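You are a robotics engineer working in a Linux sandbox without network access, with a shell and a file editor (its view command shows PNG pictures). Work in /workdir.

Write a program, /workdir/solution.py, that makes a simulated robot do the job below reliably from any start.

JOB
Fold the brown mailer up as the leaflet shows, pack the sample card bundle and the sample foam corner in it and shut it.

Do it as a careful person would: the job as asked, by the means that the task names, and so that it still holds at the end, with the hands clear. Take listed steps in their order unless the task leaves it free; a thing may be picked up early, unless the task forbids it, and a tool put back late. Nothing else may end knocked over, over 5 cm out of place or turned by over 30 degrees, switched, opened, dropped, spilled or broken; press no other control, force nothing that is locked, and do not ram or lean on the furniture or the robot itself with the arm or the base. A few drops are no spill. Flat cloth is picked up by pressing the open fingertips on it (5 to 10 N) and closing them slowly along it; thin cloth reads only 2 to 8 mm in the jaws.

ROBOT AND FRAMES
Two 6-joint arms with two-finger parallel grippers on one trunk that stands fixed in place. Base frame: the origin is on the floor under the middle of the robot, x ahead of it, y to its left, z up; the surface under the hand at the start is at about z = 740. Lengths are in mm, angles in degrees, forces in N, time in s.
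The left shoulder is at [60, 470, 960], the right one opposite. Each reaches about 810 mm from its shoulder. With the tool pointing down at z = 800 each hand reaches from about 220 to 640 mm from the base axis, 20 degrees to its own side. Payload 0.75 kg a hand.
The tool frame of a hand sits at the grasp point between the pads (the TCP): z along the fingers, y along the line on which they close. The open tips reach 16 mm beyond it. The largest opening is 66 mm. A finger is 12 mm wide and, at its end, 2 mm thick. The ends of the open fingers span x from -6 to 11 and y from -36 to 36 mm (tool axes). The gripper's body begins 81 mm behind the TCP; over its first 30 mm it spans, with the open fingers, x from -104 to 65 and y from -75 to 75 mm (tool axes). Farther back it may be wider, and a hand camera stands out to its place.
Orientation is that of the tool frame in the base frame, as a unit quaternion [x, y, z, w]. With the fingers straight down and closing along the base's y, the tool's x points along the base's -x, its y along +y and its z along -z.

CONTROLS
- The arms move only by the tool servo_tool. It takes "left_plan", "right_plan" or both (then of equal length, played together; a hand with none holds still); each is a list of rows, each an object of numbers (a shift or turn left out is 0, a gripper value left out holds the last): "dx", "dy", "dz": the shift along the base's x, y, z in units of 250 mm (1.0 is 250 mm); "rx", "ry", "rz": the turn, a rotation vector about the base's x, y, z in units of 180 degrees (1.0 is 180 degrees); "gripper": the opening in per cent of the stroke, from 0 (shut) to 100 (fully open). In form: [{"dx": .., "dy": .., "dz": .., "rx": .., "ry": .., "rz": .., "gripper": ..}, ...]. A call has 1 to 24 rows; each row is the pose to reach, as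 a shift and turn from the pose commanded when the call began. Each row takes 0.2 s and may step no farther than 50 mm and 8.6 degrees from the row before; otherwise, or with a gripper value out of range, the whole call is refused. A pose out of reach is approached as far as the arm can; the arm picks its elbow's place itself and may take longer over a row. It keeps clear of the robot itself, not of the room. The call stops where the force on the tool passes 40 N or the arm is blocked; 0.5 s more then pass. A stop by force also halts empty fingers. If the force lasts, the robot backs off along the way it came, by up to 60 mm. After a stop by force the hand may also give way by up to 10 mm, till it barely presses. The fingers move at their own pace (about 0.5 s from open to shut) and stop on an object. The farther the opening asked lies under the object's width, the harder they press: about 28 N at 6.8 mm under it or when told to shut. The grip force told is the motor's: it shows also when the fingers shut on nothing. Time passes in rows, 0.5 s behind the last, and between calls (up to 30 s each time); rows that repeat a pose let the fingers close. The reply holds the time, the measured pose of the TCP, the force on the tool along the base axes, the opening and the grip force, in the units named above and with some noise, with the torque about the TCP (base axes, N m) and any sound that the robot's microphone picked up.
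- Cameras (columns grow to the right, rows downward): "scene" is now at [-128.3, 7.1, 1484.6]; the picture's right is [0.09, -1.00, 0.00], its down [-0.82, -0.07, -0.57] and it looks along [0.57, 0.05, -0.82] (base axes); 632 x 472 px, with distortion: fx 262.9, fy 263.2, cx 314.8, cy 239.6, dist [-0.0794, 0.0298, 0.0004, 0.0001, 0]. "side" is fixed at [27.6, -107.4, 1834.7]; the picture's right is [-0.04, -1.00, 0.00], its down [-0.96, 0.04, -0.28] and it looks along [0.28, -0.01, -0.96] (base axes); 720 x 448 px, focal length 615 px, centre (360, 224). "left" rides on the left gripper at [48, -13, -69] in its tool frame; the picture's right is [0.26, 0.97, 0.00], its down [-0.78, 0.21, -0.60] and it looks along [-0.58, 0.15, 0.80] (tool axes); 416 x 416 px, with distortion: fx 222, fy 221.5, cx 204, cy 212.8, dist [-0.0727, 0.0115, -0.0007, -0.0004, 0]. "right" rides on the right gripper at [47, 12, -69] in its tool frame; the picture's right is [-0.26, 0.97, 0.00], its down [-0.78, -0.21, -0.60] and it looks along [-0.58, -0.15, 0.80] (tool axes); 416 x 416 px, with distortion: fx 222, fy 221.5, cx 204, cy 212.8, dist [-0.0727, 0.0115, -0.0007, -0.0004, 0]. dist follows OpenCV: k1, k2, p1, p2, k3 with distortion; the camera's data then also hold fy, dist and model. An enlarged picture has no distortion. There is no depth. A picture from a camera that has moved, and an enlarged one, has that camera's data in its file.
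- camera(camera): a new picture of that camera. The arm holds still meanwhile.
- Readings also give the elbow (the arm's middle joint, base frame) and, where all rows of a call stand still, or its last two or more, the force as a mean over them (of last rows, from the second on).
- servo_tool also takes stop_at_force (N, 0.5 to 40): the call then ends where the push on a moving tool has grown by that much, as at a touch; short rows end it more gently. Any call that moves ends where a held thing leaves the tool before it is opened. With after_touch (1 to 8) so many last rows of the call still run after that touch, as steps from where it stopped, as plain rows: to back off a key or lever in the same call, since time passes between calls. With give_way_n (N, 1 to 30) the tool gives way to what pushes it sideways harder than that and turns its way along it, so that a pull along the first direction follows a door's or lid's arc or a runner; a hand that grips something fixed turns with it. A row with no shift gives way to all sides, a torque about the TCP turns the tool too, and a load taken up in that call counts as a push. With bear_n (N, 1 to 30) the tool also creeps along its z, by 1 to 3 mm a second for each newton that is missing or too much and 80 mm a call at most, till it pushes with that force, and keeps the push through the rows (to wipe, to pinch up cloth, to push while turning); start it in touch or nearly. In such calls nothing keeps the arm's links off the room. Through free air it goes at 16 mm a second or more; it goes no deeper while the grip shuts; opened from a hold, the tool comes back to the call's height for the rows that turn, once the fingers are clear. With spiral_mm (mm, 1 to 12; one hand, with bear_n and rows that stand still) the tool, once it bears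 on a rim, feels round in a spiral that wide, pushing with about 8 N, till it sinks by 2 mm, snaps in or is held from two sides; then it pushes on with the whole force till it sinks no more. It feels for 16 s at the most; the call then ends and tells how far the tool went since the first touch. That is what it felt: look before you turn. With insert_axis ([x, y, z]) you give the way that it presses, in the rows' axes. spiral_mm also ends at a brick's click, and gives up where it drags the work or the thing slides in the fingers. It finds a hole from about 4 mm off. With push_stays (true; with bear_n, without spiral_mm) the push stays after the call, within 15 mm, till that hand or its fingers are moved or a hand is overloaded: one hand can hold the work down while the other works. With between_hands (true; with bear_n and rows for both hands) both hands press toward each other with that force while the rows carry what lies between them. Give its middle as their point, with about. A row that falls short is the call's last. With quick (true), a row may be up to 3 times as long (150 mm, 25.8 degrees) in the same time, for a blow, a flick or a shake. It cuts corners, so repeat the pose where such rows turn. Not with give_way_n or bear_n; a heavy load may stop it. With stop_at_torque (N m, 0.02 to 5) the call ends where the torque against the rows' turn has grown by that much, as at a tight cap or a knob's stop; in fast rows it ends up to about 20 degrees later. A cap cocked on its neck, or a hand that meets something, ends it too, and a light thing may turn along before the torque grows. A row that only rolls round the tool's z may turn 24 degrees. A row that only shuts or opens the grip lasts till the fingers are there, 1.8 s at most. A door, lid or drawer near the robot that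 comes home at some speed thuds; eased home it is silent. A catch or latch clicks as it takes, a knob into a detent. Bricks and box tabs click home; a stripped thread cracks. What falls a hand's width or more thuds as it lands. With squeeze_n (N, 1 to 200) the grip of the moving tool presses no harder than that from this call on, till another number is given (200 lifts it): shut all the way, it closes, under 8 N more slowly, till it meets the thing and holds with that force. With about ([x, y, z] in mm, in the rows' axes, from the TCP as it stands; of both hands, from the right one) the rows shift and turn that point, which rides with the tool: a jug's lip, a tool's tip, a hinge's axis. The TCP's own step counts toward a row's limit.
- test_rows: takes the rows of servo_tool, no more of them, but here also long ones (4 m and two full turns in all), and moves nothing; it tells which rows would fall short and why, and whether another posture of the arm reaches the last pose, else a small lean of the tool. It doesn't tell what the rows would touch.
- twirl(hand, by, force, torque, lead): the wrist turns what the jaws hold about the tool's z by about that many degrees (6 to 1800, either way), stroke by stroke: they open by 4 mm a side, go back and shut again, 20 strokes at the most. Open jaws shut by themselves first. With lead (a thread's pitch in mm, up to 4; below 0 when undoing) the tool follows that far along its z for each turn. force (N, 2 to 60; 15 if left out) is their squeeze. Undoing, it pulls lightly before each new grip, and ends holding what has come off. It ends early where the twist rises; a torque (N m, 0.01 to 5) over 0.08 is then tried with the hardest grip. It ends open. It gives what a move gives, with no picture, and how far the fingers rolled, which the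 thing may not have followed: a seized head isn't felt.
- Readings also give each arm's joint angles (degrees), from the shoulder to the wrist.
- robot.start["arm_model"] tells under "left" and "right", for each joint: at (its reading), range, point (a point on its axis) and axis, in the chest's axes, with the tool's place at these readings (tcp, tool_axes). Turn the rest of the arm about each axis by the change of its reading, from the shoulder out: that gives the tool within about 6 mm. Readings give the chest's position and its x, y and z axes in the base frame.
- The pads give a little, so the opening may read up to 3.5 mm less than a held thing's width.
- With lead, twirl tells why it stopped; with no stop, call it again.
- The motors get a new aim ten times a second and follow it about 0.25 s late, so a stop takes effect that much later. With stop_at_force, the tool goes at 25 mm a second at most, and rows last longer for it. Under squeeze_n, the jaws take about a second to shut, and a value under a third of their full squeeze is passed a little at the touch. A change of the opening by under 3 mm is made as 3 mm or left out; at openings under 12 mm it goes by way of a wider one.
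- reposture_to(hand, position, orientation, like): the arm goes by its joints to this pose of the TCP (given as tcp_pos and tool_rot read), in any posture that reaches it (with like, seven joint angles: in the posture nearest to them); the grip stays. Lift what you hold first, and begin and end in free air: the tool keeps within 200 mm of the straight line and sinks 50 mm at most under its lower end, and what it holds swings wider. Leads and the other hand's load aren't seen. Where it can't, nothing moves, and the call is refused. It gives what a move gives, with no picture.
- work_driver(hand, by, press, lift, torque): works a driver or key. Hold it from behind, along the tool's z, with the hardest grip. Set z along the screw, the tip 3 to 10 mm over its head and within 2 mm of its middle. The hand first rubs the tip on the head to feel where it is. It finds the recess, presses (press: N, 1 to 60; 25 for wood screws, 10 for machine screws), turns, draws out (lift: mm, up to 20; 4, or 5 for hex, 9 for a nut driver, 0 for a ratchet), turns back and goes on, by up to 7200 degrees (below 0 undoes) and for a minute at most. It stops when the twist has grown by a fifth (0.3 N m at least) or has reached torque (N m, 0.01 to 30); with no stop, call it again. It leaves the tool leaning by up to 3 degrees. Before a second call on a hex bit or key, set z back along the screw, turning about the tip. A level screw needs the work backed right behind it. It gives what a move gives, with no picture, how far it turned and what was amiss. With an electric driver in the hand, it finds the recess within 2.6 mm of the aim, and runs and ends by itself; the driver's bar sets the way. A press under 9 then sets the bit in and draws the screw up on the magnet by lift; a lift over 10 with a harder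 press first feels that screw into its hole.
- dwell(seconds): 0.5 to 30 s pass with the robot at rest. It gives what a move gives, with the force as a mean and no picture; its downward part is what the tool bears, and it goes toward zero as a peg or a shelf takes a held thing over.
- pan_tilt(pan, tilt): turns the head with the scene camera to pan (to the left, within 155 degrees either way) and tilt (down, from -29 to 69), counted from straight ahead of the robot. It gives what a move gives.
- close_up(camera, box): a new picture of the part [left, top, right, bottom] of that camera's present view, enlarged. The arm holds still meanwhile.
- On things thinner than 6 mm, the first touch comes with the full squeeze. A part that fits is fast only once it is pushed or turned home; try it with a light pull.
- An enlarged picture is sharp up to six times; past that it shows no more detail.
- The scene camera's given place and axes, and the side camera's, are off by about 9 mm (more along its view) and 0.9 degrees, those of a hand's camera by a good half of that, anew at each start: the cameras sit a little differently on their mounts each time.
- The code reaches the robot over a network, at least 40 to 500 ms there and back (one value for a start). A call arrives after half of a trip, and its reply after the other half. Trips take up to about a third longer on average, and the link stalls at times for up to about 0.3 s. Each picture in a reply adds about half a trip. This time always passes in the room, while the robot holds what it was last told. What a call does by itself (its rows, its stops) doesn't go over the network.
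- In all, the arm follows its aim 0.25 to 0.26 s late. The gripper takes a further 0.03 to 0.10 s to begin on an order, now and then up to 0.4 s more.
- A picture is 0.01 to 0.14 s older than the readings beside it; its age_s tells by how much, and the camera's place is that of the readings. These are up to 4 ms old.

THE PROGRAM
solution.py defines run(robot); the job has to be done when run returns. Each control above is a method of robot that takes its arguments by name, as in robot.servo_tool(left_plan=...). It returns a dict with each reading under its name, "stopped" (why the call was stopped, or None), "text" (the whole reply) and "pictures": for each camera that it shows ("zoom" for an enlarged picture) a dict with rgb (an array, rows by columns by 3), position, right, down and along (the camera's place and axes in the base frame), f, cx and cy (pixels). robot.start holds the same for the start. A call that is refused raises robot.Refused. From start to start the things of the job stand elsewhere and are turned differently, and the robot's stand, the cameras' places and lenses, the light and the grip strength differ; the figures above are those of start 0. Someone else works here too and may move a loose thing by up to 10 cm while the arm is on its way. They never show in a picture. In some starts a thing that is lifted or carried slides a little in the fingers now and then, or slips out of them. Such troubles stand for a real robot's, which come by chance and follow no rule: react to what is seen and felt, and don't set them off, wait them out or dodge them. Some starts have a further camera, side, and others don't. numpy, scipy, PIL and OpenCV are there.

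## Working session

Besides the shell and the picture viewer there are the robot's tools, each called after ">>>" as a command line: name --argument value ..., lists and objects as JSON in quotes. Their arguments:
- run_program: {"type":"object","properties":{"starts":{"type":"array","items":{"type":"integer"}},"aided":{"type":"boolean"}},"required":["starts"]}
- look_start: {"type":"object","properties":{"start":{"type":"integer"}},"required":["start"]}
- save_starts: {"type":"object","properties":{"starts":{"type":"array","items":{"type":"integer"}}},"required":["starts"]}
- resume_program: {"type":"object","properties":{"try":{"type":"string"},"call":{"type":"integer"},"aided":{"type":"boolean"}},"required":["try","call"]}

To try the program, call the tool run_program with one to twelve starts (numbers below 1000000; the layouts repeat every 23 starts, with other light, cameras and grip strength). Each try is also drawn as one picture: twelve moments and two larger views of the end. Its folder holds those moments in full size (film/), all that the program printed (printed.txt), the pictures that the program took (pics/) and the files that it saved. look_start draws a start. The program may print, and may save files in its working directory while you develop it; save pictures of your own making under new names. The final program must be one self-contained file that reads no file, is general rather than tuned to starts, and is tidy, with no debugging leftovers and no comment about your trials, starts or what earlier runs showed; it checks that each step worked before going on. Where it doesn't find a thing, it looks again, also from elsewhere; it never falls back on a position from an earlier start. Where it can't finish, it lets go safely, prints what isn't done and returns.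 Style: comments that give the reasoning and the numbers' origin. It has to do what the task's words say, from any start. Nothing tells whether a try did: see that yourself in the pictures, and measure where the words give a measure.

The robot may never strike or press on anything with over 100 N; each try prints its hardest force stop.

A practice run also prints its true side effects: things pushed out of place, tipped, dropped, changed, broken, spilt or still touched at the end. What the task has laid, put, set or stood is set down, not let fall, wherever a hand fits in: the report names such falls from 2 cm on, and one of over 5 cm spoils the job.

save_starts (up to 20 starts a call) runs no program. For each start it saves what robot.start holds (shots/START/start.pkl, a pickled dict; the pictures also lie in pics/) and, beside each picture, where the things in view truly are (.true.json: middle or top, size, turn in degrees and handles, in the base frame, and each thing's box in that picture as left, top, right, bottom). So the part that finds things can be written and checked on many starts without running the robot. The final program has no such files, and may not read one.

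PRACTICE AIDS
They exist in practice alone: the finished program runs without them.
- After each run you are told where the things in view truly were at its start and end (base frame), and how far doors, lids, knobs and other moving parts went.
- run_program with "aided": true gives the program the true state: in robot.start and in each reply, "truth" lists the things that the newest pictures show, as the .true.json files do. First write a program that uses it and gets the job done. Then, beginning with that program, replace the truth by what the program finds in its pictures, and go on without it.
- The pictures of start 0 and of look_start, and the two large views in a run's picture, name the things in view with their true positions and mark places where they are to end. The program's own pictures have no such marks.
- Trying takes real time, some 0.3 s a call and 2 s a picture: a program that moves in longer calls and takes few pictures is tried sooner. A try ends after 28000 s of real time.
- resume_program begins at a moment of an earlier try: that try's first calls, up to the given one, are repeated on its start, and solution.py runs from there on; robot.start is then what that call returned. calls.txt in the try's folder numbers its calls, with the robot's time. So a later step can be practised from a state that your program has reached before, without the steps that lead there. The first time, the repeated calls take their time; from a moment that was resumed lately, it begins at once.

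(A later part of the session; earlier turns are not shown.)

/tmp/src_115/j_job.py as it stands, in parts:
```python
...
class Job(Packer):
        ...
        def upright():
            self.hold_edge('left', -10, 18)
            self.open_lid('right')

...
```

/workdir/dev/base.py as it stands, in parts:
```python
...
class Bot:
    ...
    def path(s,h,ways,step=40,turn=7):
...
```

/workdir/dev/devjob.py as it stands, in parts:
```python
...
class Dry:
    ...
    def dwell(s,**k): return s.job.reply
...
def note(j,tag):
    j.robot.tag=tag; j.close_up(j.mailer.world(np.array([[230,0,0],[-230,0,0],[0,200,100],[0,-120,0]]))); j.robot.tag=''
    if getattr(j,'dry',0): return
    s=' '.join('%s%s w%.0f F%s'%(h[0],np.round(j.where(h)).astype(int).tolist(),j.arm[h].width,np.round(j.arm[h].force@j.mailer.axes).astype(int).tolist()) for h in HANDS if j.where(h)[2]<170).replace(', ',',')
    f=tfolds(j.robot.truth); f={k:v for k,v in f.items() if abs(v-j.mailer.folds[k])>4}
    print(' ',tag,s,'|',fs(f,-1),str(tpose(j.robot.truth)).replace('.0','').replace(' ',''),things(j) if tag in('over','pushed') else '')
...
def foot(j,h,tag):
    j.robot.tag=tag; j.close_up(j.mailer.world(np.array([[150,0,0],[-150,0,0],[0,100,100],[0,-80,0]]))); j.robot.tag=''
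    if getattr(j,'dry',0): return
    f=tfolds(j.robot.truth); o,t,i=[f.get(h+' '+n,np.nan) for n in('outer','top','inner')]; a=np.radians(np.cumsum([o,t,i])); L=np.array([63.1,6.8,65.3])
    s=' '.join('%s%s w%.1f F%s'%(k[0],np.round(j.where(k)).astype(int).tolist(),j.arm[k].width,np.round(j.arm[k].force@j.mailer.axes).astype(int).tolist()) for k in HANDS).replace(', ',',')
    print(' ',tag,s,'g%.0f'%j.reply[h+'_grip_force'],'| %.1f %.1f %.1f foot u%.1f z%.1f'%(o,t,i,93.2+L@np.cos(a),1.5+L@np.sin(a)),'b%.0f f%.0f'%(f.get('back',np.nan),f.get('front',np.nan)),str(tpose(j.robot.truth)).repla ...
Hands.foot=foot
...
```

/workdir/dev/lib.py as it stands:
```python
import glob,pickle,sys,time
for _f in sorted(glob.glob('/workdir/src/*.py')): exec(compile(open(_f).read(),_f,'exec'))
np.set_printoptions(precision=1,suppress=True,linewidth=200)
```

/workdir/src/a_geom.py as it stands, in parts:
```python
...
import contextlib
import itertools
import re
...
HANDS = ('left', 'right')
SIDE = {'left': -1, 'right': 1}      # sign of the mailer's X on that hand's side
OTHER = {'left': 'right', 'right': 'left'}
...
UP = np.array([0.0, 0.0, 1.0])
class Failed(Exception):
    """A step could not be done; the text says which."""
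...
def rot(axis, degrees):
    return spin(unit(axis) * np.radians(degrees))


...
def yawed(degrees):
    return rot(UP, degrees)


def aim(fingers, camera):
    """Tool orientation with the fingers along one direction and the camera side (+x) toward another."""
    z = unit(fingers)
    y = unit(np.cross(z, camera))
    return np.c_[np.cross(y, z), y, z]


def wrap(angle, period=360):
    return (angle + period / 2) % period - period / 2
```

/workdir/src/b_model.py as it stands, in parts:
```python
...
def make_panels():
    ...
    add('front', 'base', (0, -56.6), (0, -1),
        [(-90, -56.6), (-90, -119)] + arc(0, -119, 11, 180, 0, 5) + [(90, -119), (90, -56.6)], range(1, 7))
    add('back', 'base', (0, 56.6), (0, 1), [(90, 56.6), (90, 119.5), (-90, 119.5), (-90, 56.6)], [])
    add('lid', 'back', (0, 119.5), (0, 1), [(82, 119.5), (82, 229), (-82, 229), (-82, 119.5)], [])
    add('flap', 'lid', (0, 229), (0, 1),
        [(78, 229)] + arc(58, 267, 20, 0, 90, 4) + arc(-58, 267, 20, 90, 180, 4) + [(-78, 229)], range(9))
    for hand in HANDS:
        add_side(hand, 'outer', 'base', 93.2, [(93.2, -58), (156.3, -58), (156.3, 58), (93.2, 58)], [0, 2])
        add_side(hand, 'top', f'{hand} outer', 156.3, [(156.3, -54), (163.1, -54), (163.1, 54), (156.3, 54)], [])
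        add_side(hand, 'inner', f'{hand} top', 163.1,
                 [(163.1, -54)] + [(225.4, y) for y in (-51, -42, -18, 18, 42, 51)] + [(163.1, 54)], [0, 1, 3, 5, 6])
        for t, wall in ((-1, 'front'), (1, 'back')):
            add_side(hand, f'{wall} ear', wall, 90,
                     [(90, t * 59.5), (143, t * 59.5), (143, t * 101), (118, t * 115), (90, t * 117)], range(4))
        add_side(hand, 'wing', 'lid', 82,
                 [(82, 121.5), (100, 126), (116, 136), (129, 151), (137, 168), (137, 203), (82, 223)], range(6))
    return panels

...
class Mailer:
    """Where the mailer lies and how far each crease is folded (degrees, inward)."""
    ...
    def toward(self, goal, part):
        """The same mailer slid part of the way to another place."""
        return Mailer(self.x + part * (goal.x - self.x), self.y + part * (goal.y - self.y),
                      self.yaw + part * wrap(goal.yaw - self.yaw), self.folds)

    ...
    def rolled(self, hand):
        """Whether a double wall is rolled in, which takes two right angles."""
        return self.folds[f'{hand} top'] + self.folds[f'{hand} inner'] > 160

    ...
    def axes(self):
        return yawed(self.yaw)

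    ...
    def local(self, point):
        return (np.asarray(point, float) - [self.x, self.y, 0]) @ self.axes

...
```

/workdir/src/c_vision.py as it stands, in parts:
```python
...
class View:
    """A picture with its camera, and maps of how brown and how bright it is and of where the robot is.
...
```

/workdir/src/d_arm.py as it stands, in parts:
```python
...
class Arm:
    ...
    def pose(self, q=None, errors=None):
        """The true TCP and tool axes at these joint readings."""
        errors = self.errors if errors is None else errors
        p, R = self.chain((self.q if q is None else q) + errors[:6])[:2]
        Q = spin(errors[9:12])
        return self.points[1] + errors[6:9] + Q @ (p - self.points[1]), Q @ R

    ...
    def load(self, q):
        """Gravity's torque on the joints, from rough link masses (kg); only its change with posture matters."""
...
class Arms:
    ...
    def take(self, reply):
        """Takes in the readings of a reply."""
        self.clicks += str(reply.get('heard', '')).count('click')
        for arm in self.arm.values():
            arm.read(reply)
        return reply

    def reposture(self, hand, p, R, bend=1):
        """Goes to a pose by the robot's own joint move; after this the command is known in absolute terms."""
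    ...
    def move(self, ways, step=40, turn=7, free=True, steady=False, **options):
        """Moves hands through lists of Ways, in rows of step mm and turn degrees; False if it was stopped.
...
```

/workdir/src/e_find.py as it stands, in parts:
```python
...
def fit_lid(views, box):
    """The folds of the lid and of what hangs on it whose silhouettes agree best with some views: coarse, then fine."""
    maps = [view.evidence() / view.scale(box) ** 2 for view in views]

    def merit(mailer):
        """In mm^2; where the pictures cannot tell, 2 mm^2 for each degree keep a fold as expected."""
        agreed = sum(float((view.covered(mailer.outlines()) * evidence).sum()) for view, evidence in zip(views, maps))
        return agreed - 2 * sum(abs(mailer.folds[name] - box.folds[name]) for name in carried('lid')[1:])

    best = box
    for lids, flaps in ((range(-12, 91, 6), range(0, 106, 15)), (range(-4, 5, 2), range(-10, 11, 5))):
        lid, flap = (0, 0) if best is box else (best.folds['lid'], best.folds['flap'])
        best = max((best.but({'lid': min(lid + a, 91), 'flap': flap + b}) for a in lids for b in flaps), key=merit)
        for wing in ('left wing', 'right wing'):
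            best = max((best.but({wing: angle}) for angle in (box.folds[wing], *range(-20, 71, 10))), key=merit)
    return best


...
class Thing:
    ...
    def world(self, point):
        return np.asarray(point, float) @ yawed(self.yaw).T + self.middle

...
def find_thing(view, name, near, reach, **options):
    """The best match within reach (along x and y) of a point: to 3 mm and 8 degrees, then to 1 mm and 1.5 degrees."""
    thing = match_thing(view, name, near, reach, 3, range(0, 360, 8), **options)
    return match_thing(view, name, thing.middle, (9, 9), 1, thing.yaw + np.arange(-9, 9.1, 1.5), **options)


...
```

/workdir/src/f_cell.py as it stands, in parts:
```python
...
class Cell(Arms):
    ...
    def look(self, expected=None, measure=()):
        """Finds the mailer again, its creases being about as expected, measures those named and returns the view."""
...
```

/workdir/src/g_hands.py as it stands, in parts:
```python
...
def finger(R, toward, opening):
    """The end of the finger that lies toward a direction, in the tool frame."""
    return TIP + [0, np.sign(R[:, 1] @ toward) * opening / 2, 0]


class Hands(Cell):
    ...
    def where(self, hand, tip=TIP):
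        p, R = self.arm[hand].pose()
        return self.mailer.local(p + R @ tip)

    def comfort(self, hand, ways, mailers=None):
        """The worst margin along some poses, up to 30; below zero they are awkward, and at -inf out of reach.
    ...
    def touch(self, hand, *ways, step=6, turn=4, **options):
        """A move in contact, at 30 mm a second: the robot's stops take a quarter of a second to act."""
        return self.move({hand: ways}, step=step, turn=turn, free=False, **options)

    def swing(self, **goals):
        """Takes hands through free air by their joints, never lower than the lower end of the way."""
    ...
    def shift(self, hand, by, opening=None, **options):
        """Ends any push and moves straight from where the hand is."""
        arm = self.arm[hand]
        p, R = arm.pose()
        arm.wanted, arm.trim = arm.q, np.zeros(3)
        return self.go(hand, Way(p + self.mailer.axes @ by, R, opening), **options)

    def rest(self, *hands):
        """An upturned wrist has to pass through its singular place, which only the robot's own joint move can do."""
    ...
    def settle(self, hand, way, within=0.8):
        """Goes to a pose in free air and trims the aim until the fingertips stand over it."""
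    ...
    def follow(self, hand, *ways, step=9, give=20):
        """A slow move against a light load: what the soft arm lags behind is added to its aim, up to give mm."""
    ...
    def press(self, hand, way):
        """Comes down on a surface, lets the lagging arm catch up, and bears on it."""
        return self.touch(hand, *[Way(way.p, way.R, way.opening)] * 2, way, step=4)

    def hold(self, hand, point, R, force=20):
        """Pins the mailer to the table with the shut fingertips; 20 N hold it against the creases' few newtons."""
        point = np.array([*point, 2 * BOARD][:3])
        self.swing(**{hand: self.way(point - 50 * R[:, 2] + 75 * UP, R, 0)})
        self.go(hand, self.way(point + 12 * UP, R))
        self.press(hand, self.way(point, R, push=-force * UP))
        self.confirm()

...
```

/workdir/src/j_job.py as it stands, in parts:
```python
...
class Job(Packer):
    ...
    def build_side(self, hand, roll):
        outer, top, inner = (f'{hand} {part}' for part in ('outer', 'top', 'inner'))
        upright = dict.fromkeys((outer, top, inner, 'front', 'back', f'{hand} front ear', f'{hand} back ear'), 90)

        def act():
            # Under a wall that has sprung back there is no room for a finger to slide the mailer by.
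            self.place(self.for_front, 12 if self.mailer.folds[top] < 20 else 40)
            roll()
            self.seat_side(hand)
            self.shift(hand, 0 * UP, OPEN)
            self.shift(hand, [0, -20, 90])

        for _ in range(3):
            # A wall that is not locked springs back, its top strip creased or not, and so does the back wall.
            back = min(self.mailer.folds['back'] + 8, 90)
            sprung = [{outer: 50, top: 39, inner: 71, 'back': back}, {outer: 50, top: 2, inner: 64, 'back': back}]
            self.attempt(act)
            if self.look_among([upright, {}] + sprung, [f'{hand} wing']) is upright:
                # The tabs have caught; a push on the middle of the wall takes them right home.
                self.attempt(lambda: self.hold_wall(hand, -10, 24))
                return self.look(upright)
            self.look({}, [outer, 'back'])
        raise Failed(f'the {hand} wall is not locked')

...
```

```bash
cd /workdir
cat > src/h_fold.py <<'E'
# ---------------------------------------------------------------- folding
def flank(hand):
    """The hand leaning so far outward that the finger's flank, not its end, bears on a double wall."""
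    return aim([-1.3 * SIDE[hand], 0.1, -1], [0, -1, 0])


def lid_spot(hand, lid, flap, reach):
    """The place on the outside of the flap (reach > 0) or of the lid (reach < 0), counted from their crease.

    The lid is 109.5 mm long and hinges on the upright back wall, 64.4 mm above the table.
    """
    a, b = np.radians([lid, lid + flap * (reach > 0)])
    return np.array([SIDE[hand] * 15, HALF_Y - 109.5 * np.sin(a) - reach * np.sin(b) + BOARD / 2 * np.cos(b),
                     64.4 + 109.5 * np.cos(a) + reach * np.cos(b) + BOARD / 2 * np.sin(b)])


class Folder(Hands):
    """The single folding moves. Each begins and ends in free air unless it says that it holds something."""

    def handles(self, goal):
        """For each hand a spot and an orientation to slide the mailer by: easy here and at the goal, and far apart."""
        folds, ends, options = self.mailer.folds, (self.mailer, goal), []
        for hand, s in SIDE.items():
            # A spot will do as long as the creases named with it are still flat.
            spots = ((30, 15, []), (70, 15, [f'{hand} front ear', f'{hand} back ear']),
                     (125, -15, [f'{hand} outer']), (125, 35, [f'{hand} outer']),
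                     (195, 0, [f'{hand} outer', f'{hand} inner']),
                     (115, 85, ['back']), (60, 88, ['back']), (55, 170, ['back']))
            leaning = [aim([0.1, 0.45 * s, -1], camera) for camera in ([0, -s, 0], [-1, 0, 0])]
            choices = [((s * x, y, 5), R) for x, y, creases in spots
                       if all(abs(folds[name]) < 8 for name in creases) for R in leaning]
            if self.mailer.rolled(hand):
                choices = [((s * 75, -24, 65), self.mailer.axes @ flank(hand))]
            options.append([(self.comfort(hand, [self.handle_way(m, *choice, -10) for m in ends], ends), choice)
                            for choice in choices])

        def merit(pair):
            """The hands need 120 mm between them, and the farther apart they are, the better they turn the mailer."""
            (left_margin, left), (right_margin, right) = pair
            apart = min((m.world(left[0]) - m.world(right[0]))[1] for m in ends)
            margins = np.array([left_margin, right_margin, (apart - 120) / 2])
            return (np.minimum(margins, 10) + 2 * np.minimum(margins, 0)).sum() + 0.04 * min(apart, 260)

        return [choice for _, choice in max(itertools.product(*options), key=merit)]

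    def handle_way(self, mailer, spot, R, lift=0, push=(0, 0, 0)):
        """A hand on a double wall turns with the mailer; a fingertip on a flat panel need not."""
        if spot[2] > 5:
            R = yawed(mailer.yaw - self.mailer.yaw) @ R
        return Way(mailer.world(spot) + lift * UP - R @ TIP, R, 0, push)

    def drag(self, goal):
        """Slides the mailer toward a place with both hands, turning it by 40 degrees at most, and looks at it."""
        start = self.mailer
        goal = start.toward(goal, min(1, 40 / max(abs(wrap(goal.yaw - start.yaw)), 1)))
        handles = dict(zip(HANDS, self.handles(goal)))
        self.say('drag', *[h[0] for h in handles.values()])

        def at(hand, mailer, lift=0, push=(0, 0, 0)):
            return self.handle_way(mailer, *handles[hand], lift, push)

        self.swing(**{hand: at(hand, start, 105) for hand in HANDS})
        self.move({hand: [at(hand, start, 11)] for hand in HANDS})
        for hand in HANDS:
            self.press(hand, at(hand, start, 0, -13 * UP))
        along = {hand: at(hand, goal).p - at(hand, start).p for hand in HANDS}
        parts = np.linspace(0, 1, 2 + int(max(map(np.linalg.norm, along.values())) / 9))[1:]
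        # The soft arms are led by the 3 N that the sliding takes under a push of 13 N.
        push = {hand: 3 * way / max(np.linalg.norm(way), 15) - 13 * UP for hand, way in along.items()}
        self.move({hand: [at(hand, start.toward(goal, part), 0, push[hand]) for part in parts] for hand in HANDS},
                  free=False)
        for hand in HANDS:
            self.shift(hand, 15 * UP, step=6, free=False)
        self.move({hand: [at(hand, goal, 105)] for hand in HANDS})
        self.rest(*HANDS)
        self.mailer = goal
        self.look()

    def place(self, goal, within=12):
        """Slides the mailer until it is near a place; after a pull that fell short, the next one aims beyond it."""
        target = goal
        for _ in range(6):
            now = self.mailer
            if now.off(goal) < within:
                return
            if now.off(goal) < 20 and now.off(target) < 20:
                target = Mailer(goal.x + (target.x - now.x) / 2, goal.y + (target.y - now.y) / 2, goal.yaw)
            self.drag(target)
        if self.mailer.off(goal) > 2 * within:
            raise Failed('the mailer could not be slid into place')

    def grip_at(self, crease, outward, camera):
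        """Makes poses with one fingertip at a crease, or inset from it, and the hand tilted up from the other."""
        crease, outward = np.array([*crease, 4.0]), np.array([*outward, 0.0])

        def grip(tilt, opening, width=None, inset=0, lift=0, force=0):
            R = rot(np.cross(outward, UP), tilt) @ aim(-UP, camera)
            tip = finger(R, -outward, width or opening)
            return self.way(crease - inset * outward + lift * UP, R, opening, tip, -force * UP)

        return grip

    def land(self, hand, grip, inset, force, clear=0.8):
        """Stands the inner fingertip on its spot with the outer one clear degrees off the table; returns that tilt.

        The board is 3 mm thick, which is 2.6 degrees across the open hand, so the level is found by touch.
        """
        arm = self.arm[hand]
        inward = self.mailer.axes.T @ (grip(0, OPEN, inset=1).p - grip(0, OPEN).p)
        spot = self.mailer.local(grip(0, OPEN, inset=inset).p + grip(0, OPEN).R @ TIP) + OPEN / 2 * inward

        def tips():
            return [self.where(hand, finger(arm.pose()[1], self.mailer.axes @ inward * s, OPEN)) for s in (1, -1)]

        # The probing is done 4 mm farther out, where the outer finger is sure to find the table.
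        self.swing(**{hand: grip(-2, OPEN, inset=inset - 4, lift=100)})
        self.settle(hand, grip(2, OPEN, inset=inset - 4, lift=12))
        self.press(hand, grip(2, OPEN, inset=inset - 4, force=14))
        board = tips()[0]
        self.touch(hand, grip(-6, OPEN, inset=inset - 4, force=9))
        wanted = np.clip(np.degrees((tips()[1][2] - board[2]) / OPEN) + clear, -2.8, -1)
        level, miss = wanted, (spot - board) @ inward - 4
        for _ in range(4):
            arm.trim = arm.trim + self.mailer.axes @ inward * miss
            self.touch(hand, grip(level + 1, OPEN, inset=inset, lift=8))
            self.press(hand, grip(level, OPEN, inset=inset, force=force))
            inner, outer = tips()
            miss, tilt = (spot - inner) @ inward, np.degrees((outer[2] - inner[2]) / OPEN)
            self.say('landed', inner - spot, tilt, wanted, arm.force)
            if tilt > wanted + 1.4:                  # the outer finger stands on the board's edge
                spot, miss = spot - 1.5 * inward, miss - 1.5
                continue
            level += wanted - tilt
            if abs(miss) < 1.8:                      # the jaws are 3 mm wider than the panel
                break
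        return level

    def first_lift(self, hand, grip, span, tilt, force=21):
        """Tilts a flat panel up: one fingertip stands on its crease, the other takes its free edge, span mm away.

        Only the friction of the inner fingertip holds against the squeeze, so that is limited to 0.6 of the push.
        """
        while tilt > 25 and self.comfort(hand, [grip(tilt + 3, OPEN)]) == -np.inf:
            tilt -= 3
        level, shut = self.land(hand, grip, 1, force), span - 14
        self.touch(hand, *[grip(level, shut, (OPEN + span) / 2, inset=1, force=force)] * 2,
                   steady=True, squeeze_n=0.6 * force)
        held = self.arm[hand].width
        self.say('bitten', held, self.reply[hand + '_grip_force'], self.arm[hand].force)
        if held > span - 11:                         # else the jaws have slid over the edge
            self.touch(hand, grip(tilt, shut, held, force=0.75 * force), turn=6)
            self.say('tilted', self.arm[hand].width, self.reply[hand + '_grip_force'], self.arm[hand].force)
            # Leaning by over 40 degrees, a fingertip catches in the board and would carry it off.
            self.touch(hand, grip(25, shut, held, force=12), turn=6)
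        self.shift(hand, 0 * UP, OPEN, free=False, squeeze_n=200)
        self.shift(hand, 10 * UP, free=False)
        self.go(hand, grip(25, OPEN, lift=110))

    def hook_lid(self):
        """One finger slides under the lifted wing and raises the lid far enough for the hand to get behind it."""
        def at(X, angle, lean=44, lift=0):
            # The tip keeps to the lower half of the gap under the wing; on the table it would jam.
            height = lift + (BOARD / 2 if angle else 0.25 * min(self.mailer.folds['left wing'], 22))
            a = np.radians(angle)
            R = rot([1, 0, 0], 0.4 * angle) @ aim([np.tan(np.radians(lean)), 0, -1], [0, 1, 0])
            # The wing is widest 122 mm from the back wall's crease, about which the whole lid turns.
            point = [X, HALF_Y + 122 * np.cos(a), height + 122 * np.sin(a)]
            return self.way(point, R, 40, finger(R, [-1, 0, 0], 40))

        self.swing(left=at(-200, 0, lift=95))
        self.go('left', at(-160, 0, lift=10))
        self.touch('left', at(-150, 0), at(-108, 0), step=9)
        self.note('under')
        self.touch('left', at(-98, 8, 48), at(-92, 20, 55), at(-90, 35, 60), at(-90, 57, 60), step=9)
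        self.note('hooked')
        self.touch('left', at(-92, 32, 60), at(-125, 12, 52), step=14)
        self.go('left', at(-190, 14, 52), at(-220, 14, 52, 70))

    def fold_back(self):
        """The shut fingers go under the raised lid from the side and push the back wall over to 128 degrees.

        They slide down the lid onto the wall itself as it rises, or the lid's own crease would give instead.
        """
        def at(angle, radius, toward_wrist, X=-56, force=0):
            a = np.radians(angle)
            point = [X, HALF_Y + radius * np.cos(a), BOARD / 2 + radius * np.sin(a)]
            push = force * np.array([0, -np.sin(a), np.cos(a)])
            return self.way(point, aim(-np.array(toward_wrist), -UP), 0, push=push)

        # The hand lies as flat as its body allows, to pass between the table and the lid.
        low, flat, steep = (-0.75, 0.38, 0.55), (-0.85, 0.45, 0.28), (-0.65, 0.55, 0.52)
        self.swing(left=at(29, 220, low, -150))
        self.go('left', at(8, 190, low, -115))
        self.touch('left', at(8.3, 177, low, -66), step=10)
        self.note('in')
        self.touch('left', at(20, 172, flat), at(33, 150, flat), at(45, 110, flat, force=1), at(58, 82, flat, force=1),
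                   at(70, 68, flat, -50, 2), step=12)
        self.note('70')
        self.touch('left', at(85, 55, steep, -25, 3), at(100, 52, steep, -5, 4), at(114, 50, steep, 0, 6),
                   at(128, 50, steep, 0, 10))
        self.note('over')
        self.touch('left', at(110, 51, steep, 0), at(85, 55, steep, -20), at(52, 60, steep), step=12)
        self.go('left', at(45, 150, steep, -200))

    def raise_front(self, hand):
        """Shuts the hand over the lifted wall, whose edge rides up the outer finger; True if it did."""
        grip = self.grip_at((SIDE[hand] * 48, -HALF_Y), (0, -1), [SIDE[hand], 0, 0])
        self.swing(**{hand: grip(-1, OPEN, inset=3, lift=110)})
        self.settle(hand, grip(-1, OPEN, inset=3, lift=45))
        self.press(hand, grip(-1, OPEN, inset=3, force=10))
        self.touch(hand, *[grip(-1, opening, inset=3, force=10) for opening in (58, 50, 40, 30, 20, 12)])
        self.note('shut %.0f' % self.reply[hand + '_grip_force'])
        stood = self.arm[hand].width < 25
        if stood:
            self.touch(hand, grip(15, 12, inset=3, force=10))
        self.touch(hand, grip(0, 60, inset=6, lift=8), step=10)
        self.go(hand, grip(0, 60, inset=6, lift=100))
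        return stood

    def overfold_front(self, hand):
        """The shut fingertips lead the front wall over to 154 degrees, from where it springs back to nearly upright."""
        s = SIDE[hand]
        R = aim([-0.1 * s, 0.28, -1], [s, 0, 0])

        def at(angle, radius=50, force=0):
            a = np.radians(angle)
            point = [35 * s, -HALF_Y - radius * np.cos(a), BOARD / 2 + radius * np.sin(a)]
            return self.way(point, R, 0, push=force * np.array([0, np.sin(a), np.cos(a)]))

        self.swing(**{hand: at(60, 140)})
        self.go(hand, at(50, 100), at(29, 64))
        self.touch(hand, at(33, 54), at(45, 42, 1), at(70, 42, 1), at(100, 47, 3), at(130, force=5), step=8)
        self.note('130')
        self.touch(hand, at(143, force=13), at(154, force=24), step=3)
        self.note('152')
        self.touch(hand, at(140), at(110), at(80), at(60), step=14)
        self.go(hand, at(70, 140))

    def sweep_front_ear(self, hand):
        """Leads the ear past a right angle with one finger's inner face, low down, or the wall would fold instead."""
        s = SIDE[hand]

        def at(angle, radius=40, z=10, opening=34):
            a, roll = np.radians([angle, np.clip(angle, -30, 90)])
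            ahead = np.array([-s * np.sin(roll), np.cos(roll), 0])
            lean = np.interp(angle, [45, 95, 115], [0.14, 0, -0.15])
            R = aim([0, lean, -1], [s * np.cos(roll), np.sin(roll), 0])
            point = [s * (90 + radius * np.cos(a)), radius * np.sin(a) - HALF_Y, z]
            return self.way(point, R, opening, finger(R, -ahead, opening))

        # The ear hangs outward by up to 50 degrees, so the finger comes down beyond that.
        self.swing(**{hand: at(-62, 42, 110, 50)})
        self.go(hand, at(-62, 42, 14, 50), step=20)
        self.touch(hand, *[at(angle) for angle in (-30, 0, 30, 60, 90, 112)], step=7, turn=7)
        self.note('112')
        self.touch(hand, at(90), at(65), at(42), step=12, turn=8)
        self.go(hand, at(42, 40, 85))

    def pinch_front_ear(self, hand):
        """One finger takes the ear on round while the other backs the wall, which would keep any outward bend."""
        s = SIDE[hand]
        R = aim([-0.2 * s, 0, -1], [s, 0, 0])

        def at(angle, radius, behind, z=34):
            a = np.radians(angle)
            opening = radius * np.sin(a) + behind
            point = [s * (90 + radius * np.cos(a)), radius * np.sin(a) - HALF_Y, z]
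            return self.way(point, R, opening, finger(R, [0, 1, 0], opening))

        # The wall leans out by up to 19 mm at its top; the finger keeps clear of that until it is behind the wall.
        self.go(hand, at(10, 42, 26, 85), at(10, 42, 26), step=25)
        self.follow(hand, at(50, 34, 26), at(80, 32, 26), at(97, 32, 24))
        self.note('97')
        self.follow(hand, at(104, 32, 8), at(130, 32, 4))
        self.note('130')
        self.arm[hand].trim = self.arm[hand].trim / 2
        # 11 mm are the two boards and the wedge of a fold of 170 degrees, which springs back to a right angle.
        self.touch(hand, at(150, 33, 2), *[at(163, 34, 1)] * 3, step=7)
        self.note('pinched')
        self.arm[hand].trim = np.zeros(3)
        self.touch(hand, at(150, 33, 2), at(125, 32, 4), at(95, 32, 6), at(60, 36, 14), step=10)
        self.go(hand, at(55, 40, 14, 130))

    def fold_front_ear(self, hand):
        self.sweep_front_ear(hand)
        self.pinch_front_ear(hand)

    def fold_back_ear(self, hand):
        """The shut fingertips get under the ear of the leaning back wall and lead it round to 150 degrees."""
        s, ear = SIDE[hand], f'{hand} back ear'

        def at(angle, radius=42, up=18, lift=0):
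            # Close to the wall's foot, a push has little leverage to fold the wall instead.
            point = self.mailer.but({ear: angle}).on(ear, s * (90 + radius), HALF_Y + up)
            late = np.interp(angle, [90, 160], [0, 1])
            return self.way(point + lift * UP, aim([-s * (0.8 - 0.45 * late), 0.12 * late, -1], [s, 0, 0]), 0)

        def beside(X, Y, z):
            return self.way([s * X, Y, z], aim([-s * 0.8, 0, -1], [s, 0, 0]), 0)

        self.swing(**{hand: beside(230, 92, 110)})
        self.go(hand, beside(175, 92, 14))
        self.touch(hand, beside(134, 90, 10), step=10)
        self.touch(hand, *[at(angle, 44, 12) for angle in (0, 25, 50)])
        self.note('50')
        self.touch(hand, *[at(angle) for angle in (75, 100, 125)])
        self.note('125')
        self.touch(hand, at(150))
        self.note('150')
        self.touch(hand, at(115), at(90), at(60, 50), step=12, turn=8)
        self.go(hand, at(45, 75, lift=85))

    def clamp_ear(self, hand):
        """Grips a back ear and holds it down on the base: that stands the back wall upright and pins the mailer."""
        s, ear = SIDE[hand], f'{hand} back ear'
        now = self.mailer.folds['back']

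        def at(wall, opening, lift=0, force=0):
            point = self.mailer.but({'back': wall, ear: 90}).on(ear, s * 123, HALF_Y + 22)
            R = aim([0, np.interp(wall, [55, 90], [0.05, 0.27]), -1], [0, 1, 0])      # leaning away from the lid
            return self.way(point + lift * UP, R, opening, push=-force * UP)

        self.swing(**{hand: at(now, 50, 90)})
        self.go(hand, at(now, 50), step=20)
        self.touch(hand, *[at(now, 0)] * 3, steady=True)
        self.note('gripped')
        self.touch(hand, *[at(wall, 0, force=force) for wall, force in zip(np.linspace(now, 92, 4)[1:], (4, 8, 20))])
        self.note('clamped')

    def raise_side(self, hand):
        """One finger slides in under the lifted inner wall and raises the outer wall to 76 degrees.

        The hand leans outward by 44 degrees so that its body passes over the panels.
        """
        s = SIDE[hand]
        R = aim([-s * np.tan(np.radians(44)), 0.08, -1], [0, 1, 0])

        def at(radius, angle, opening=OPEN):
            a = np.radians(angle)
            point = [s * (HALF_X + radius * np.cos(a)), 0, radius * np.sin(a)]
            return self.way(point, R, opening, finger(R, [s, 0, 0], opening))

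        # From the outer wall's crease it is 63 mm to its other edge and 132 mm to the inner wall's free edge.
        self.swing(**{hand: at(175, 31, 40)})
        self.go(hand, at(145, 8, 40))
        self.touch(hand, at(138, 2, 40), at(79, 3, 40), step=9)
        self.note('under')
        for part in ((at(70, 15, 40), at(58, 28, 46)), (at(52, 45, 60),), (at(52, 62), at(54, 76))):
            self.touch(hand, *part)
            self.note('raised')
        self.touch(hand, at(60, 50), at(110, 28), step=14)
        self.go(hand, at(175, 36), at(205, 46))

    def roll_side(self, hand):
        """Rolls a raised side wall over the ears with the open hand, and ends holding the double wall squeezed.

        The inner finger leads the inner wall in and down, while the outer one follows behind the outer wall.
        """
        s = SIDE[hand]

        def at(u, z, lean, opening, force=0):
            """The inner fingertip u mm out from the middle; the finished wall is 65 mm high, its middle at u = 90."""
            R = aim([-s * np.tan(np.radians(lean)), 0.22, -1], [0, 1, 0])
            return self.way([s * u, 10, z], R, opening, finger(R, [-s, 0, 0], opening), -force * UP)

        if self.mailer.folds[f'{hand} top'] < 20:
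            u, _, z = np.abs(self.mailer.on(f'{hand} inner', s * 225.4, 0))      # the free edge
            start = max(u + 14, 200), min(z - 18, 76), 1
            over = (160, 85, 3), (107, 92, 7), (90, 88, 15), (74, 81, 24)
        else:
            # A wall that has sprung back lies like a roof; the outer finger has to pass under its ridge.
            start, over = (105, 82, 24), ((88, 77, 25), (74, 76, 25))
        self.swing(**{hand: at(200, 170, 1, OPEN)})
        self.go(hand, at(*start, OPEN))
        # The outer finger stands the outer wall upright first, or the inner wall would come down on top of an ear.
        self.touch(hand, *[at(*place, OPEN) for place in over], at(62, 75, 25, OPEN), at(61, 74, 25, 52),
                   at(60, 74, 25, 41), step=5, turn=3)
        self.note('roll 74')
        self.touch(hand, at(60, 62, 15, 39), at(61, 51, 8, 37), step=5, turn=3)
        self.note('roll 61')
        self.touch(hand, at(66, 46, 5, 32), at(74, 45, 2, 24), at(80, 46, 0, 17), at(86, 47, 0, 6, 2),
                   *[at(89, 47, 0, 0, 5)] * 3, step=5, turn=3)
        self.note('roll 89')

    def seat_side(self, hand):
        """While one hand squeezes the double wall, the other presses its ridge down until the tabs click.

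        The jaws creep shut on three boards, 9 mm. If they stay wider, an ear is caught and pressing would only crush
        it; if they shut further, the wall has been missed.
        """
        s, other = SIDE[hand], OTHER[hand]
        for _ in range(6):
            if self.arm[hand].width > 3 * BOARD:
                self.take(self.robot.dwell(seconds=1))
        if not 5 < self.arm[hand].width < 14:
            return
        middle = self.where(hand)
        # The other hand lies nearly level and reaches across from the front, under the first one's body.
        lean, turn = np.radians([70, 35])
        fingers = [s * np.sin(lean) * np.cos(turn), np.sin(lean) * np.sin(turn), -np.cos(lean)]
        R = rot(fingers, 12 * s) @ aim(fingers, -UP)

        def at(back, lift, force=0):
            return self.way([middle[0] + 7 * s, middle[1] - 48, 75 + lift] - back * R[:, 2], R, 0, push=-force * UP)

        self.reposture(other, at(120, 30).p, at(120, 30).R, -1)
        self.go(other, at(50, 10), at(0, 9), step=20)
        self.note('over')
        clicks, self.patience = self.clicks, self.patience + 1
        self.press(other, at(0, 0, 8))
        self.touch(other, at(0, -1, 22))
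        # The squeeze holds the wall and the ears by friction, so it is eased as the tabs go down into their slots.
        p, grip = self.arm[hand].pose(self.arm[hand].wanted)
        for squeeze in (9, 5, 3):
            self.touch(hand, *[Way(p, grip, 0, -7 * UP)] * 3, squeeze_n=squeeze)
        self.foot(hand, 'eased')
        self.touch(hand, *[Way(p, grip, 20)] * 3, squeeze_n=200)
        self.foot(hand, 'opened')
        # The readings run some 6 N above the push, and the robot stops at 40 N.
        for force in (25, 28, 31, 34):
            if self.clicks > clicks or not self.touch(other, at(0, -2, force)):
                break
            self.foot(hand, 'pressed %d' % force)
        self.shift(other, 7 * UP, step=6, free=False)
        self.go(other, at(50, 6), at(120, 30))

    def hold_edge(self, hand, Y, force):
        """Bears on a double wall's outer edge with the flank lying flat, clear of the lid and its wings."""
        s = SIDE[hand]
        self.hold(hand, (s * 87, Y, 69), aim([-3.7 * s, 0, -1], [0, -1, 0]), force)

    def hold_wall(self, hand, Y, force):
        """Bears on a double wall with the finger's flank; its thin end would cut into the narrow top strip."""
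        self.hold(hand, (SIDE[hand] * 75, Y, 65), flank(hand), force)

    def turn_wing(self, hand, to, rest):
        """Grips a wing by its faces, turns it about its crease and lets it back to rest; False if it was not there.

        A mere push on a wing that stands out sideways would fold the lid instead.
        """
        s, wing = SIDE[hand], f'{hand} wing'
        now, lid = self.mailer.folds[wing], self.mailer.folds['lid']

        def at(angle, opening, lid=0, back=0):
            # The fingers lie in the wing's plane and lean out by 30 degrees, which keeps the hand off the flap.
            bent = self.mailer.but({wing: angle, 'lid': lid})
            tip, beside, above = (bent.on(wing, s * x, y) for x, y in ((108, 175), (137, 175), (126, 205)))
            R = aim(tip - above, beside - tip)
            return self.way(tip - back * R[:, 2], R, opening)

        self.swing(**{hand: at(now, 50, lid, 120)})
        self.go(hand, at(now, 50, lid), step=20)
        self.touch(hand, *[at(now, 0, lid)] * 3, steady=True)
        self.note('wing gripped')
        gripped = self.arm[hand].width > 1
        if gripped:
            parts = np.linspace(0, 1, 9)[1:]
            self.touch(hand, *[at(now + part * (to - now), 0, lid * (1 - part)) for part in parts], turn=6)
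            self.note('wing turned')
            self.touch(hand, at(to, 24), at((to + rest) / 2, 34), at(rest, 44), turn=8)
            now, lid = rest, 0
        self.go(hand, at(now, 44, lid), at(now, 44, lid, 90), step=20)
        self.mailer = self.mailer.but({wing: now})
        return gripped

    def wing_way(self, hand, angle, radius, opening, out=0, lift=0):
        """The front fingertip on a circle round the wing's crease, well above the wing's rounded lower edge."""
        s, a = SIDE[hand], np.radians(angle)
        R = aim([-1.8 * s, 0, -1], [s, 0, 0])
        point = [s * (82 + radius * np.cos(a) + out), HALF_Y - radius * np.sin(a), 108 + lift]
        return self.way(point, R, opening, finger(R, [0, -1, 0], opening))

    def pinch_wing(self, hand):
        """One finger takes the wing on round, the other stays behind the lid; True if they then hold the two flat."""
        at = functools.partial(self.wing_way, hand)
        self.swing(**{hand: at(40, 36, 48, 120, 75)})
        self.go(hand, at(40, 36, 48, 10), step=25)
        self.follow(hand, at(65, 35, 52), at(85, 35, 54))
        self.note('85')
        self.follow(hand, at(108, 36, 54), at(132, 37, 48))
        self.note('132')
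        self.arm[hand].trim = self.arm[hand].trim / 2
        self.touch(hand, at(155, 37, 26), *[at(175, 37, 0)] * 3, step=9)
        self.shift(hand, 0 * UP, free=False)
        self.note('pinched')
        return 3.5 < self.arm[hand].width < 12       # two boards read 6 mm

    def release_wing(self, hand):
        """Opens the pinch along the wing's arc, so that the wing springs back gently, to just past a right angle."""
        at = functools.partial(self.wing_way, hand)
        self.arm[hand].trim = np.zeros(3)
        self.touch(hand, at(172, 37, 12), at(150, 40, 32), at(120, 48, 60), at(85, 56, 66, 0, 8), step=14)
        self.go(hand, at(30, 110, 66, 0, 80))

    def lid_way(self, hand, point, lean, opening, front=True, force=0):
        """The front (or back) fingertip at a point; high up the hand leans toward its shoulder to stay in reach."""
        s = SIDE[hand]
        R = aim([-s * np.interp(point[2], [90, 160], [0.2, 0.6]), np.tan(np.radians(lean)), -1], [s, 0, 0])
        return self.way(point, R, opening, finger(R, [0, -1 if front else 1, 0], opening), -force * UP)

    def fold_flap(self, hand):
        """The shut fingertips lead the flap forward to 118 degrees; the other hand has to steady the lid."""
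        def at(flap, reach=42, lean=0):
            return self.lid_way(hand, lid_spot(hand, 3, flap, reach), lean, 0)

        # The flap is 58 mm long, so the fingers pass over it at 75 mm.
        self.swing(**{hand: at(0, 85)})
        self.go(hand, at(-20, 75), at(-28, 46), step=25)
        self.follow(hand, *[at(flap) for flap in (0, 25, 50, 75)])
        self.note('75')
        self.follow(hand, at(97, 40, 5), at(118, 40, 12))
        self.note('118')
        self.arm[hand].trim = np.zeros(3)
        self.touch(hand, at(90), at(60, 46), step=14)
        self.go(hand, at(45, 90))

    def open_lid(self, hand):
        """Pushes a lid that hangs half shut back upright, with the finger's flank under the flap's free edge."""
        def at(lid, clear=0):
            edge = lid_spot(hand, lid, self.mailer.folds['flap'], 58)
            return self.lid_way(hand, edge + [0, -2 - clear, -14], 35, 0)

        lid = self.mailer.folds['lid']
        start = at(lid, 22)
        self.swing(**{hand: Way(start.p + 95 * UP, start.R, 0)})
        self.go(hand, start, step=25)
        self.follow(hand, *[at(angle) for angle in np.linspace(lid, -9, 6)], step=12, give=10)
        self.note('opened')
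        self.shift(hand, [0, -60, 0], step=15, free=False)
        self.shift(hand, [SIDE[hand] * 150, 0, 20])

    def shut_lid(self, hand):
        """The front finger bends the flap and leads the lid down; the back finger then cradles the lid against it.

        The flap's edge passes inside the front wall only if the flap is held at 112 degrees or more until the lid has
        come to 67 degrees. The other hand has to hold the box, and is taken away at the end.
        """
        spot, at = functools.partial(lid_spot, hand), functools.partial(self.lid_way, hand)

        def cradle(lid, flap, reach, back):
            point = spot(lid, flap, reach)
            gap = spot(lid, flap, -back) - point
            return at(point, np.degrees(np.arctan2(gap[2], gap[1])), min(np.linalg.norm(gap), OPEN))

        lid, flap = self.mailer.folds['lid'], self.mailer.folds['flap']
        self.swing(**{hand: at(spot(lid, flap, 42) + 55 * UP, -5, 54)})
        self.go(hand, at(spot(lid, flap - 15, 48), -8, 54), step=25)
        self.follow(hand, at(spot(lid + 3, 85, 40), -10, 54), at(spot(lid + 2, 104, 40), -12, 49))
        self.note('0/104')
        self.follow(hand, cradle(lid + 4, 112, 39, 30), cradle(max(lid + 4, 22), 113, 38, 33))
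        self.note('22/113')
        self.follow(hand, cradle(36, 115, 38, 40), cradle(50, 118, 38, 48))
        self.note('50/118')
        self.follow(hand, cradle(58, 118, 36, 48), cradle(67, 112, 28, 48))
        self.note('67/112')
        # The jaws open only little by little, so that the lid cannot spring up and let the flap out again.
        self.touch(hand, at(spot(72, 0, -44), 3, 50, False, 2), at(spot(80, 0, -40), -5, 56, False, 4))
        self.note('80')
        self.touch(hand, at(spot(90, 0, -38), -5, OPEN, False, 11))
        self.note('90')
        # The other hand leaves first, outward, while this one keeps the box down.
        self.shift(OTHER[hand], [SIDE[hand] * -8, 0, 4], step=4, free=False)
        self.shift(OTHER[hand], [SIDE[hand] * -50, 0, 25], step=15)
        self.note('left')
        self.touch(hand, at(spot(90, 0, -38) + 25 * UP, -5, OPEN, False))
        self.go(hand, at(spot(90, 0, -38) + 110 * UP, -5, OPEN, False))
E
sed -i 's/^import itertools/import functools\nimport itertools/' src/a_geom.py
cat > /tmp/t80.py <<'E'
import sys; sys.path.insert(0,'/workdir/dev')
from lib import *
import json
for d in sorted(glob.glob('/workdir/shots/*'),key=lambda s:int(s.split('/')[-1])):
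    s=pickle.load(open(d+'/start.pkl','rb'))
    for h in HANDS:
        v=View(s['pictures'][h]); f=glob.glob(d+'/pics/*_%s.true.json'%h); T=json.load(open(f[0])); T=T if isinstance(T,list) else T.get('things',T)
        T={t['name'][7:]:t for t in T if t['name'].startswith('sample')}
        o=''
        for n in LOOKS:
            near=np.array([430,v.position[1],0.])
            for lk in (np.asarray,hues):
                t=find_thing(v,n,near,(200,240),looks=lk)
                e=np.linalg.norm(t.middle[:2]-T[n]['centre'][:2]) if n in T else -1
                o+='  %s %.2f e%4.0f'%(n[0],t.match,e)
            o+=' |'
        print(d.split('/')[-1],h[0],np.round(v.position),o)
E
python3 /tmp/t80.py
```

```text
0 l [300.  51. 302.]   c 0.87 e  17  c 0.96 e  17 |  f 0.57 e 448  f 0.59 e 481 |
0 r [ 312. -203.  382.]   c 0.43 e 597  c 0.65 e 587 |  f 0.78 e  44  f 0.76 e  47 |
1 l [426. 330. 329.]   c 0.63 e  12  c 0.72 e  15 |  f 0.51 e 782  f 0.62 e 654 |
1 r [288. -97. 331.]   c 0.52 e 461  c 0.59 e 455 |  f 0.84 e  10  f 0.78 e   8 |
2 l [273. 139. 347.]   c 0.91 e  13  c 0.96 e  13 |  f 0.58 e 643  f 0.73 e 424 |
2 r [ 332. -164.  335.]   c 0.49 e 631  c 0.69 e 562 |  f 0.90 e   6  f 0.90 e   9 |
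3 l [281. 700. 285.]   c 0.38 e 379  c 0.07 e 646 |  f 0.30 e1070  f 0.11 e1067 |
3 r [ 262. -158.  393.]   c 0.51 e 689  c 0.59 e 448 |  f 0.91 e  12  f 0.94 e  10 |
4 l [345. 250. 356.]   c 0.93 e  22  c 0.94 e  22 |  f 0.56 e 666  f 0.67 e 656 |
4 r [235. -39. 272.]   c 0.50 e 664  c 0.54 e 293 |  f 0.84 e   5  f 0.61 e 265 |
5 l [286. 103. 356.]   c 0.41 e 358  c 0.42 e 339 |  f 0.55 e 402  f 0.75 e 402 |
5 r [ 350. -189.  304.]   c 0.50 e 682  c 0.60 e 691 |  f 0.90 e  12  f 0.92 e  13 |
6 l [317. 192. 339.]   c 0.94 e  15  c 0.96 e  15 |  f 0.56 e 655  f 0.60 e 661 |
6 r [294. -76. 345.]   c 0.51 e 637  c 0.44 e 649 |  f 0.78 e  15  f 0.56 e 136 |
7 l [271. 142. 382.]   c 0.95 e  30  c 0.97 e  30 |  f 0.54 e 511  f 0.63 e 496 |
7 r [ 279. -124.  354.]   c 0.51 e 477  c 0.50 e 287 |  f 0.95 e  21  f 0.95 e  23 |
8 l [227.  81. 395.]   c 0.21 e 156  c 0.29 e 568 |  f 0.49 e 584  f 0.09 e 617 |
8 r [ 318. -190.  330.]   c 0.49 e 718  c 0.57 e 730 |  f 0.92 e   9  f 0.94 e  12 |
9 l [318. 657. 388.]   c 0.33 e 746  c 0.28 e 492 |  f 0.46 e1150  f 0.30 e 819 |
9 r [ 348. -456.  364.]   c 0.31 e 559  c 0.53 e 731 |  f 0.54 e 355  f 0.18 e 306 |
10 l [300.  50. 353.]   c 0.90 e  22  c 0.95 e  22 |  f 0.59 e 313  f 0.64 e 672 |
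10 r [ 263. -159.  389.]   c 0.46 e 640  c 0.63 e 508 |  f 0.55 e 184  f 0.92 e  32 |
11 l [282. 114. 338.]   c 0.90 e  13  c 0.97 e  14 |  f 0.60 e 325  f 0.61 e 316 |
11 r [ 286. -103.  354.]   c 0.47 e 567  c 0.65 e 596 |  f 0.90 e  12  f 0.86 e  15 |
12 l [318. 279. 398.]   c 0.90 e  14  c 0.96 e  14 |  f 0.55 e 655  f 0.64 e 636 |
12 r [304. -22. 322.]   c 0.39 e 427  c 0.47 e 420 |  f 0.74 e  18  f 0.73 e  20 |
13 l [297.  70. 333.]   c 0.95 e  12  c 0.96 e  12 |  f 0.55 e 664  f 0.61 e 641 |
13 r [ 308. -207.  334.]   c 0.51 e 656  c 0.66 e 611 |  f 0.94 e  16  f 0.95 e  18 |
14 l [306.   9. 345.]   c 0.86 e  29  c 0.93 e  29 |  f 0.53 e 554  f 0.66 e 566 |
14 r [ 251. -316.  388.]   c 0.50 e 557  c 0.54 e 545 |  f 0.92 e  31  f 0.93 e  31 |
15 l [299.  56. 332.]   c 0.89 e  11  c 0.94 e  11 |  f 0.56 e 574  f 0.67 e 415 |
15 r [ 404. -335.  297.]   c 0.51 e 580  c 0.57 e 712 |  f 0.79 e  10  f 0.80 e  10 |
16 l [284. 113. 378.]   c 0.66 e   3  c 0.87 e   3 |  f 0.20 e 680  f 0.62 e 597 |
16 r [ 328. -170.  307.]   c 0.48 e 589  c 0.52 e 465 |  f 0.86 e  12  f 0.88 e  15 |
17 l [374. 379. 317.]   c 0.95 e  11  c 0.98 e  12 |  f 0.51 e 754  f 0.59 e 760 |
17 r [304.  -3. 321.]   c 0.26 e 257  c 0.66 e 583 |  f 0.57 e 307  f 0.72 e 291 |
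18 l [374. 750. 344.]   c 0.26 e 740  c 0.43 e 275 |  f 0.50 e1275  f 0.14 e1254 |
18 r [ 278. -123.  326.]   c 0.39 e 475  c 0.64 e 537 |  f 0.60 e 105  f 0.73 e 192 |
19 l [306. -10. 316.]   c 0.62 e  35  c 0.72 e  35 |  f 0.49 e 595  f 0.70 e 658 |
19 r [ 365. -360.  378.]   c 0.48 e 648  c 0.70 e 655 |  f 0.89 e  13  f 0.85 e  15 |
20 l [358. 318. 306.]   c 0.87 e  28  c 0.97 e  29 |  f 0.50 e 492  f 0.61 e 595 |
20 r [301. -27. 326.]   c 0.42 e 479  c 0.22 e 655 |  f 0.87 e  38  f 0.87 e  39 |
21 l [292.  89. 366.]   c 0.93 e  14  c 0.96 e  15 |  f 0.59 e 536  f 0.68 e 515 |
21 r [ 311. -257.  362.]   c 0.55 e 317  c 0.69 e 365 |  f 0.94 e  36  f 0.94 e  34 |
22 l [305.  10. 338.]   c 0.89 e  26  c 0.92 e  26 |  f 0.54 e 620  f 0.67 e 613 |
22 r [ 327. -322.  345.]   c 0.41 e 497  c 0.69 e 642 |  f 0.63 e 219  f 0.71 e 276 |
100 l [324. 178. 295.]   c 0.87 e  29  c 0.89 e  29 |  f 0.50 e 580  f 0.66 e 740 |
100 r [224. -88. 398.]   c 0.52 e 735  c 0.45 e 490 |  f 0.59 e 249  f 0.65 e  12 |
1234 l [290.  93. 324.]   c 0.86 e  17  c 0.96 e  18 |  f 0.57 e 586  f 0.60 e 661 |
1234 r [ 434. -337.  297.]   c 0.30 e 453  c 0.30 e 448 |  f 0.60 e 177  f 0.61 e 165 |
5678 l [406. 284. 297.]   c 0.88 e  24  c 0.97 e  25 |  f 0.21 e 630  f 0.57 e 592 |
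5678 r [ 327. -635.  267.]   c 0.47 e1129  c 0.14 e 791 |  f 0.59 e 643  f 0.10 e 234 |
90001 l [229.  72. 380.]   c 0.83 e  13  c 0.95 e   5 |  f 0.53 e 645  f 0.64 e 648 |
90001 r [ 274. -134.  369.]   c 0.49 e 635  c 0.67 e 574 |  f 0.93 e  11  f 0.92 e  13 |
```

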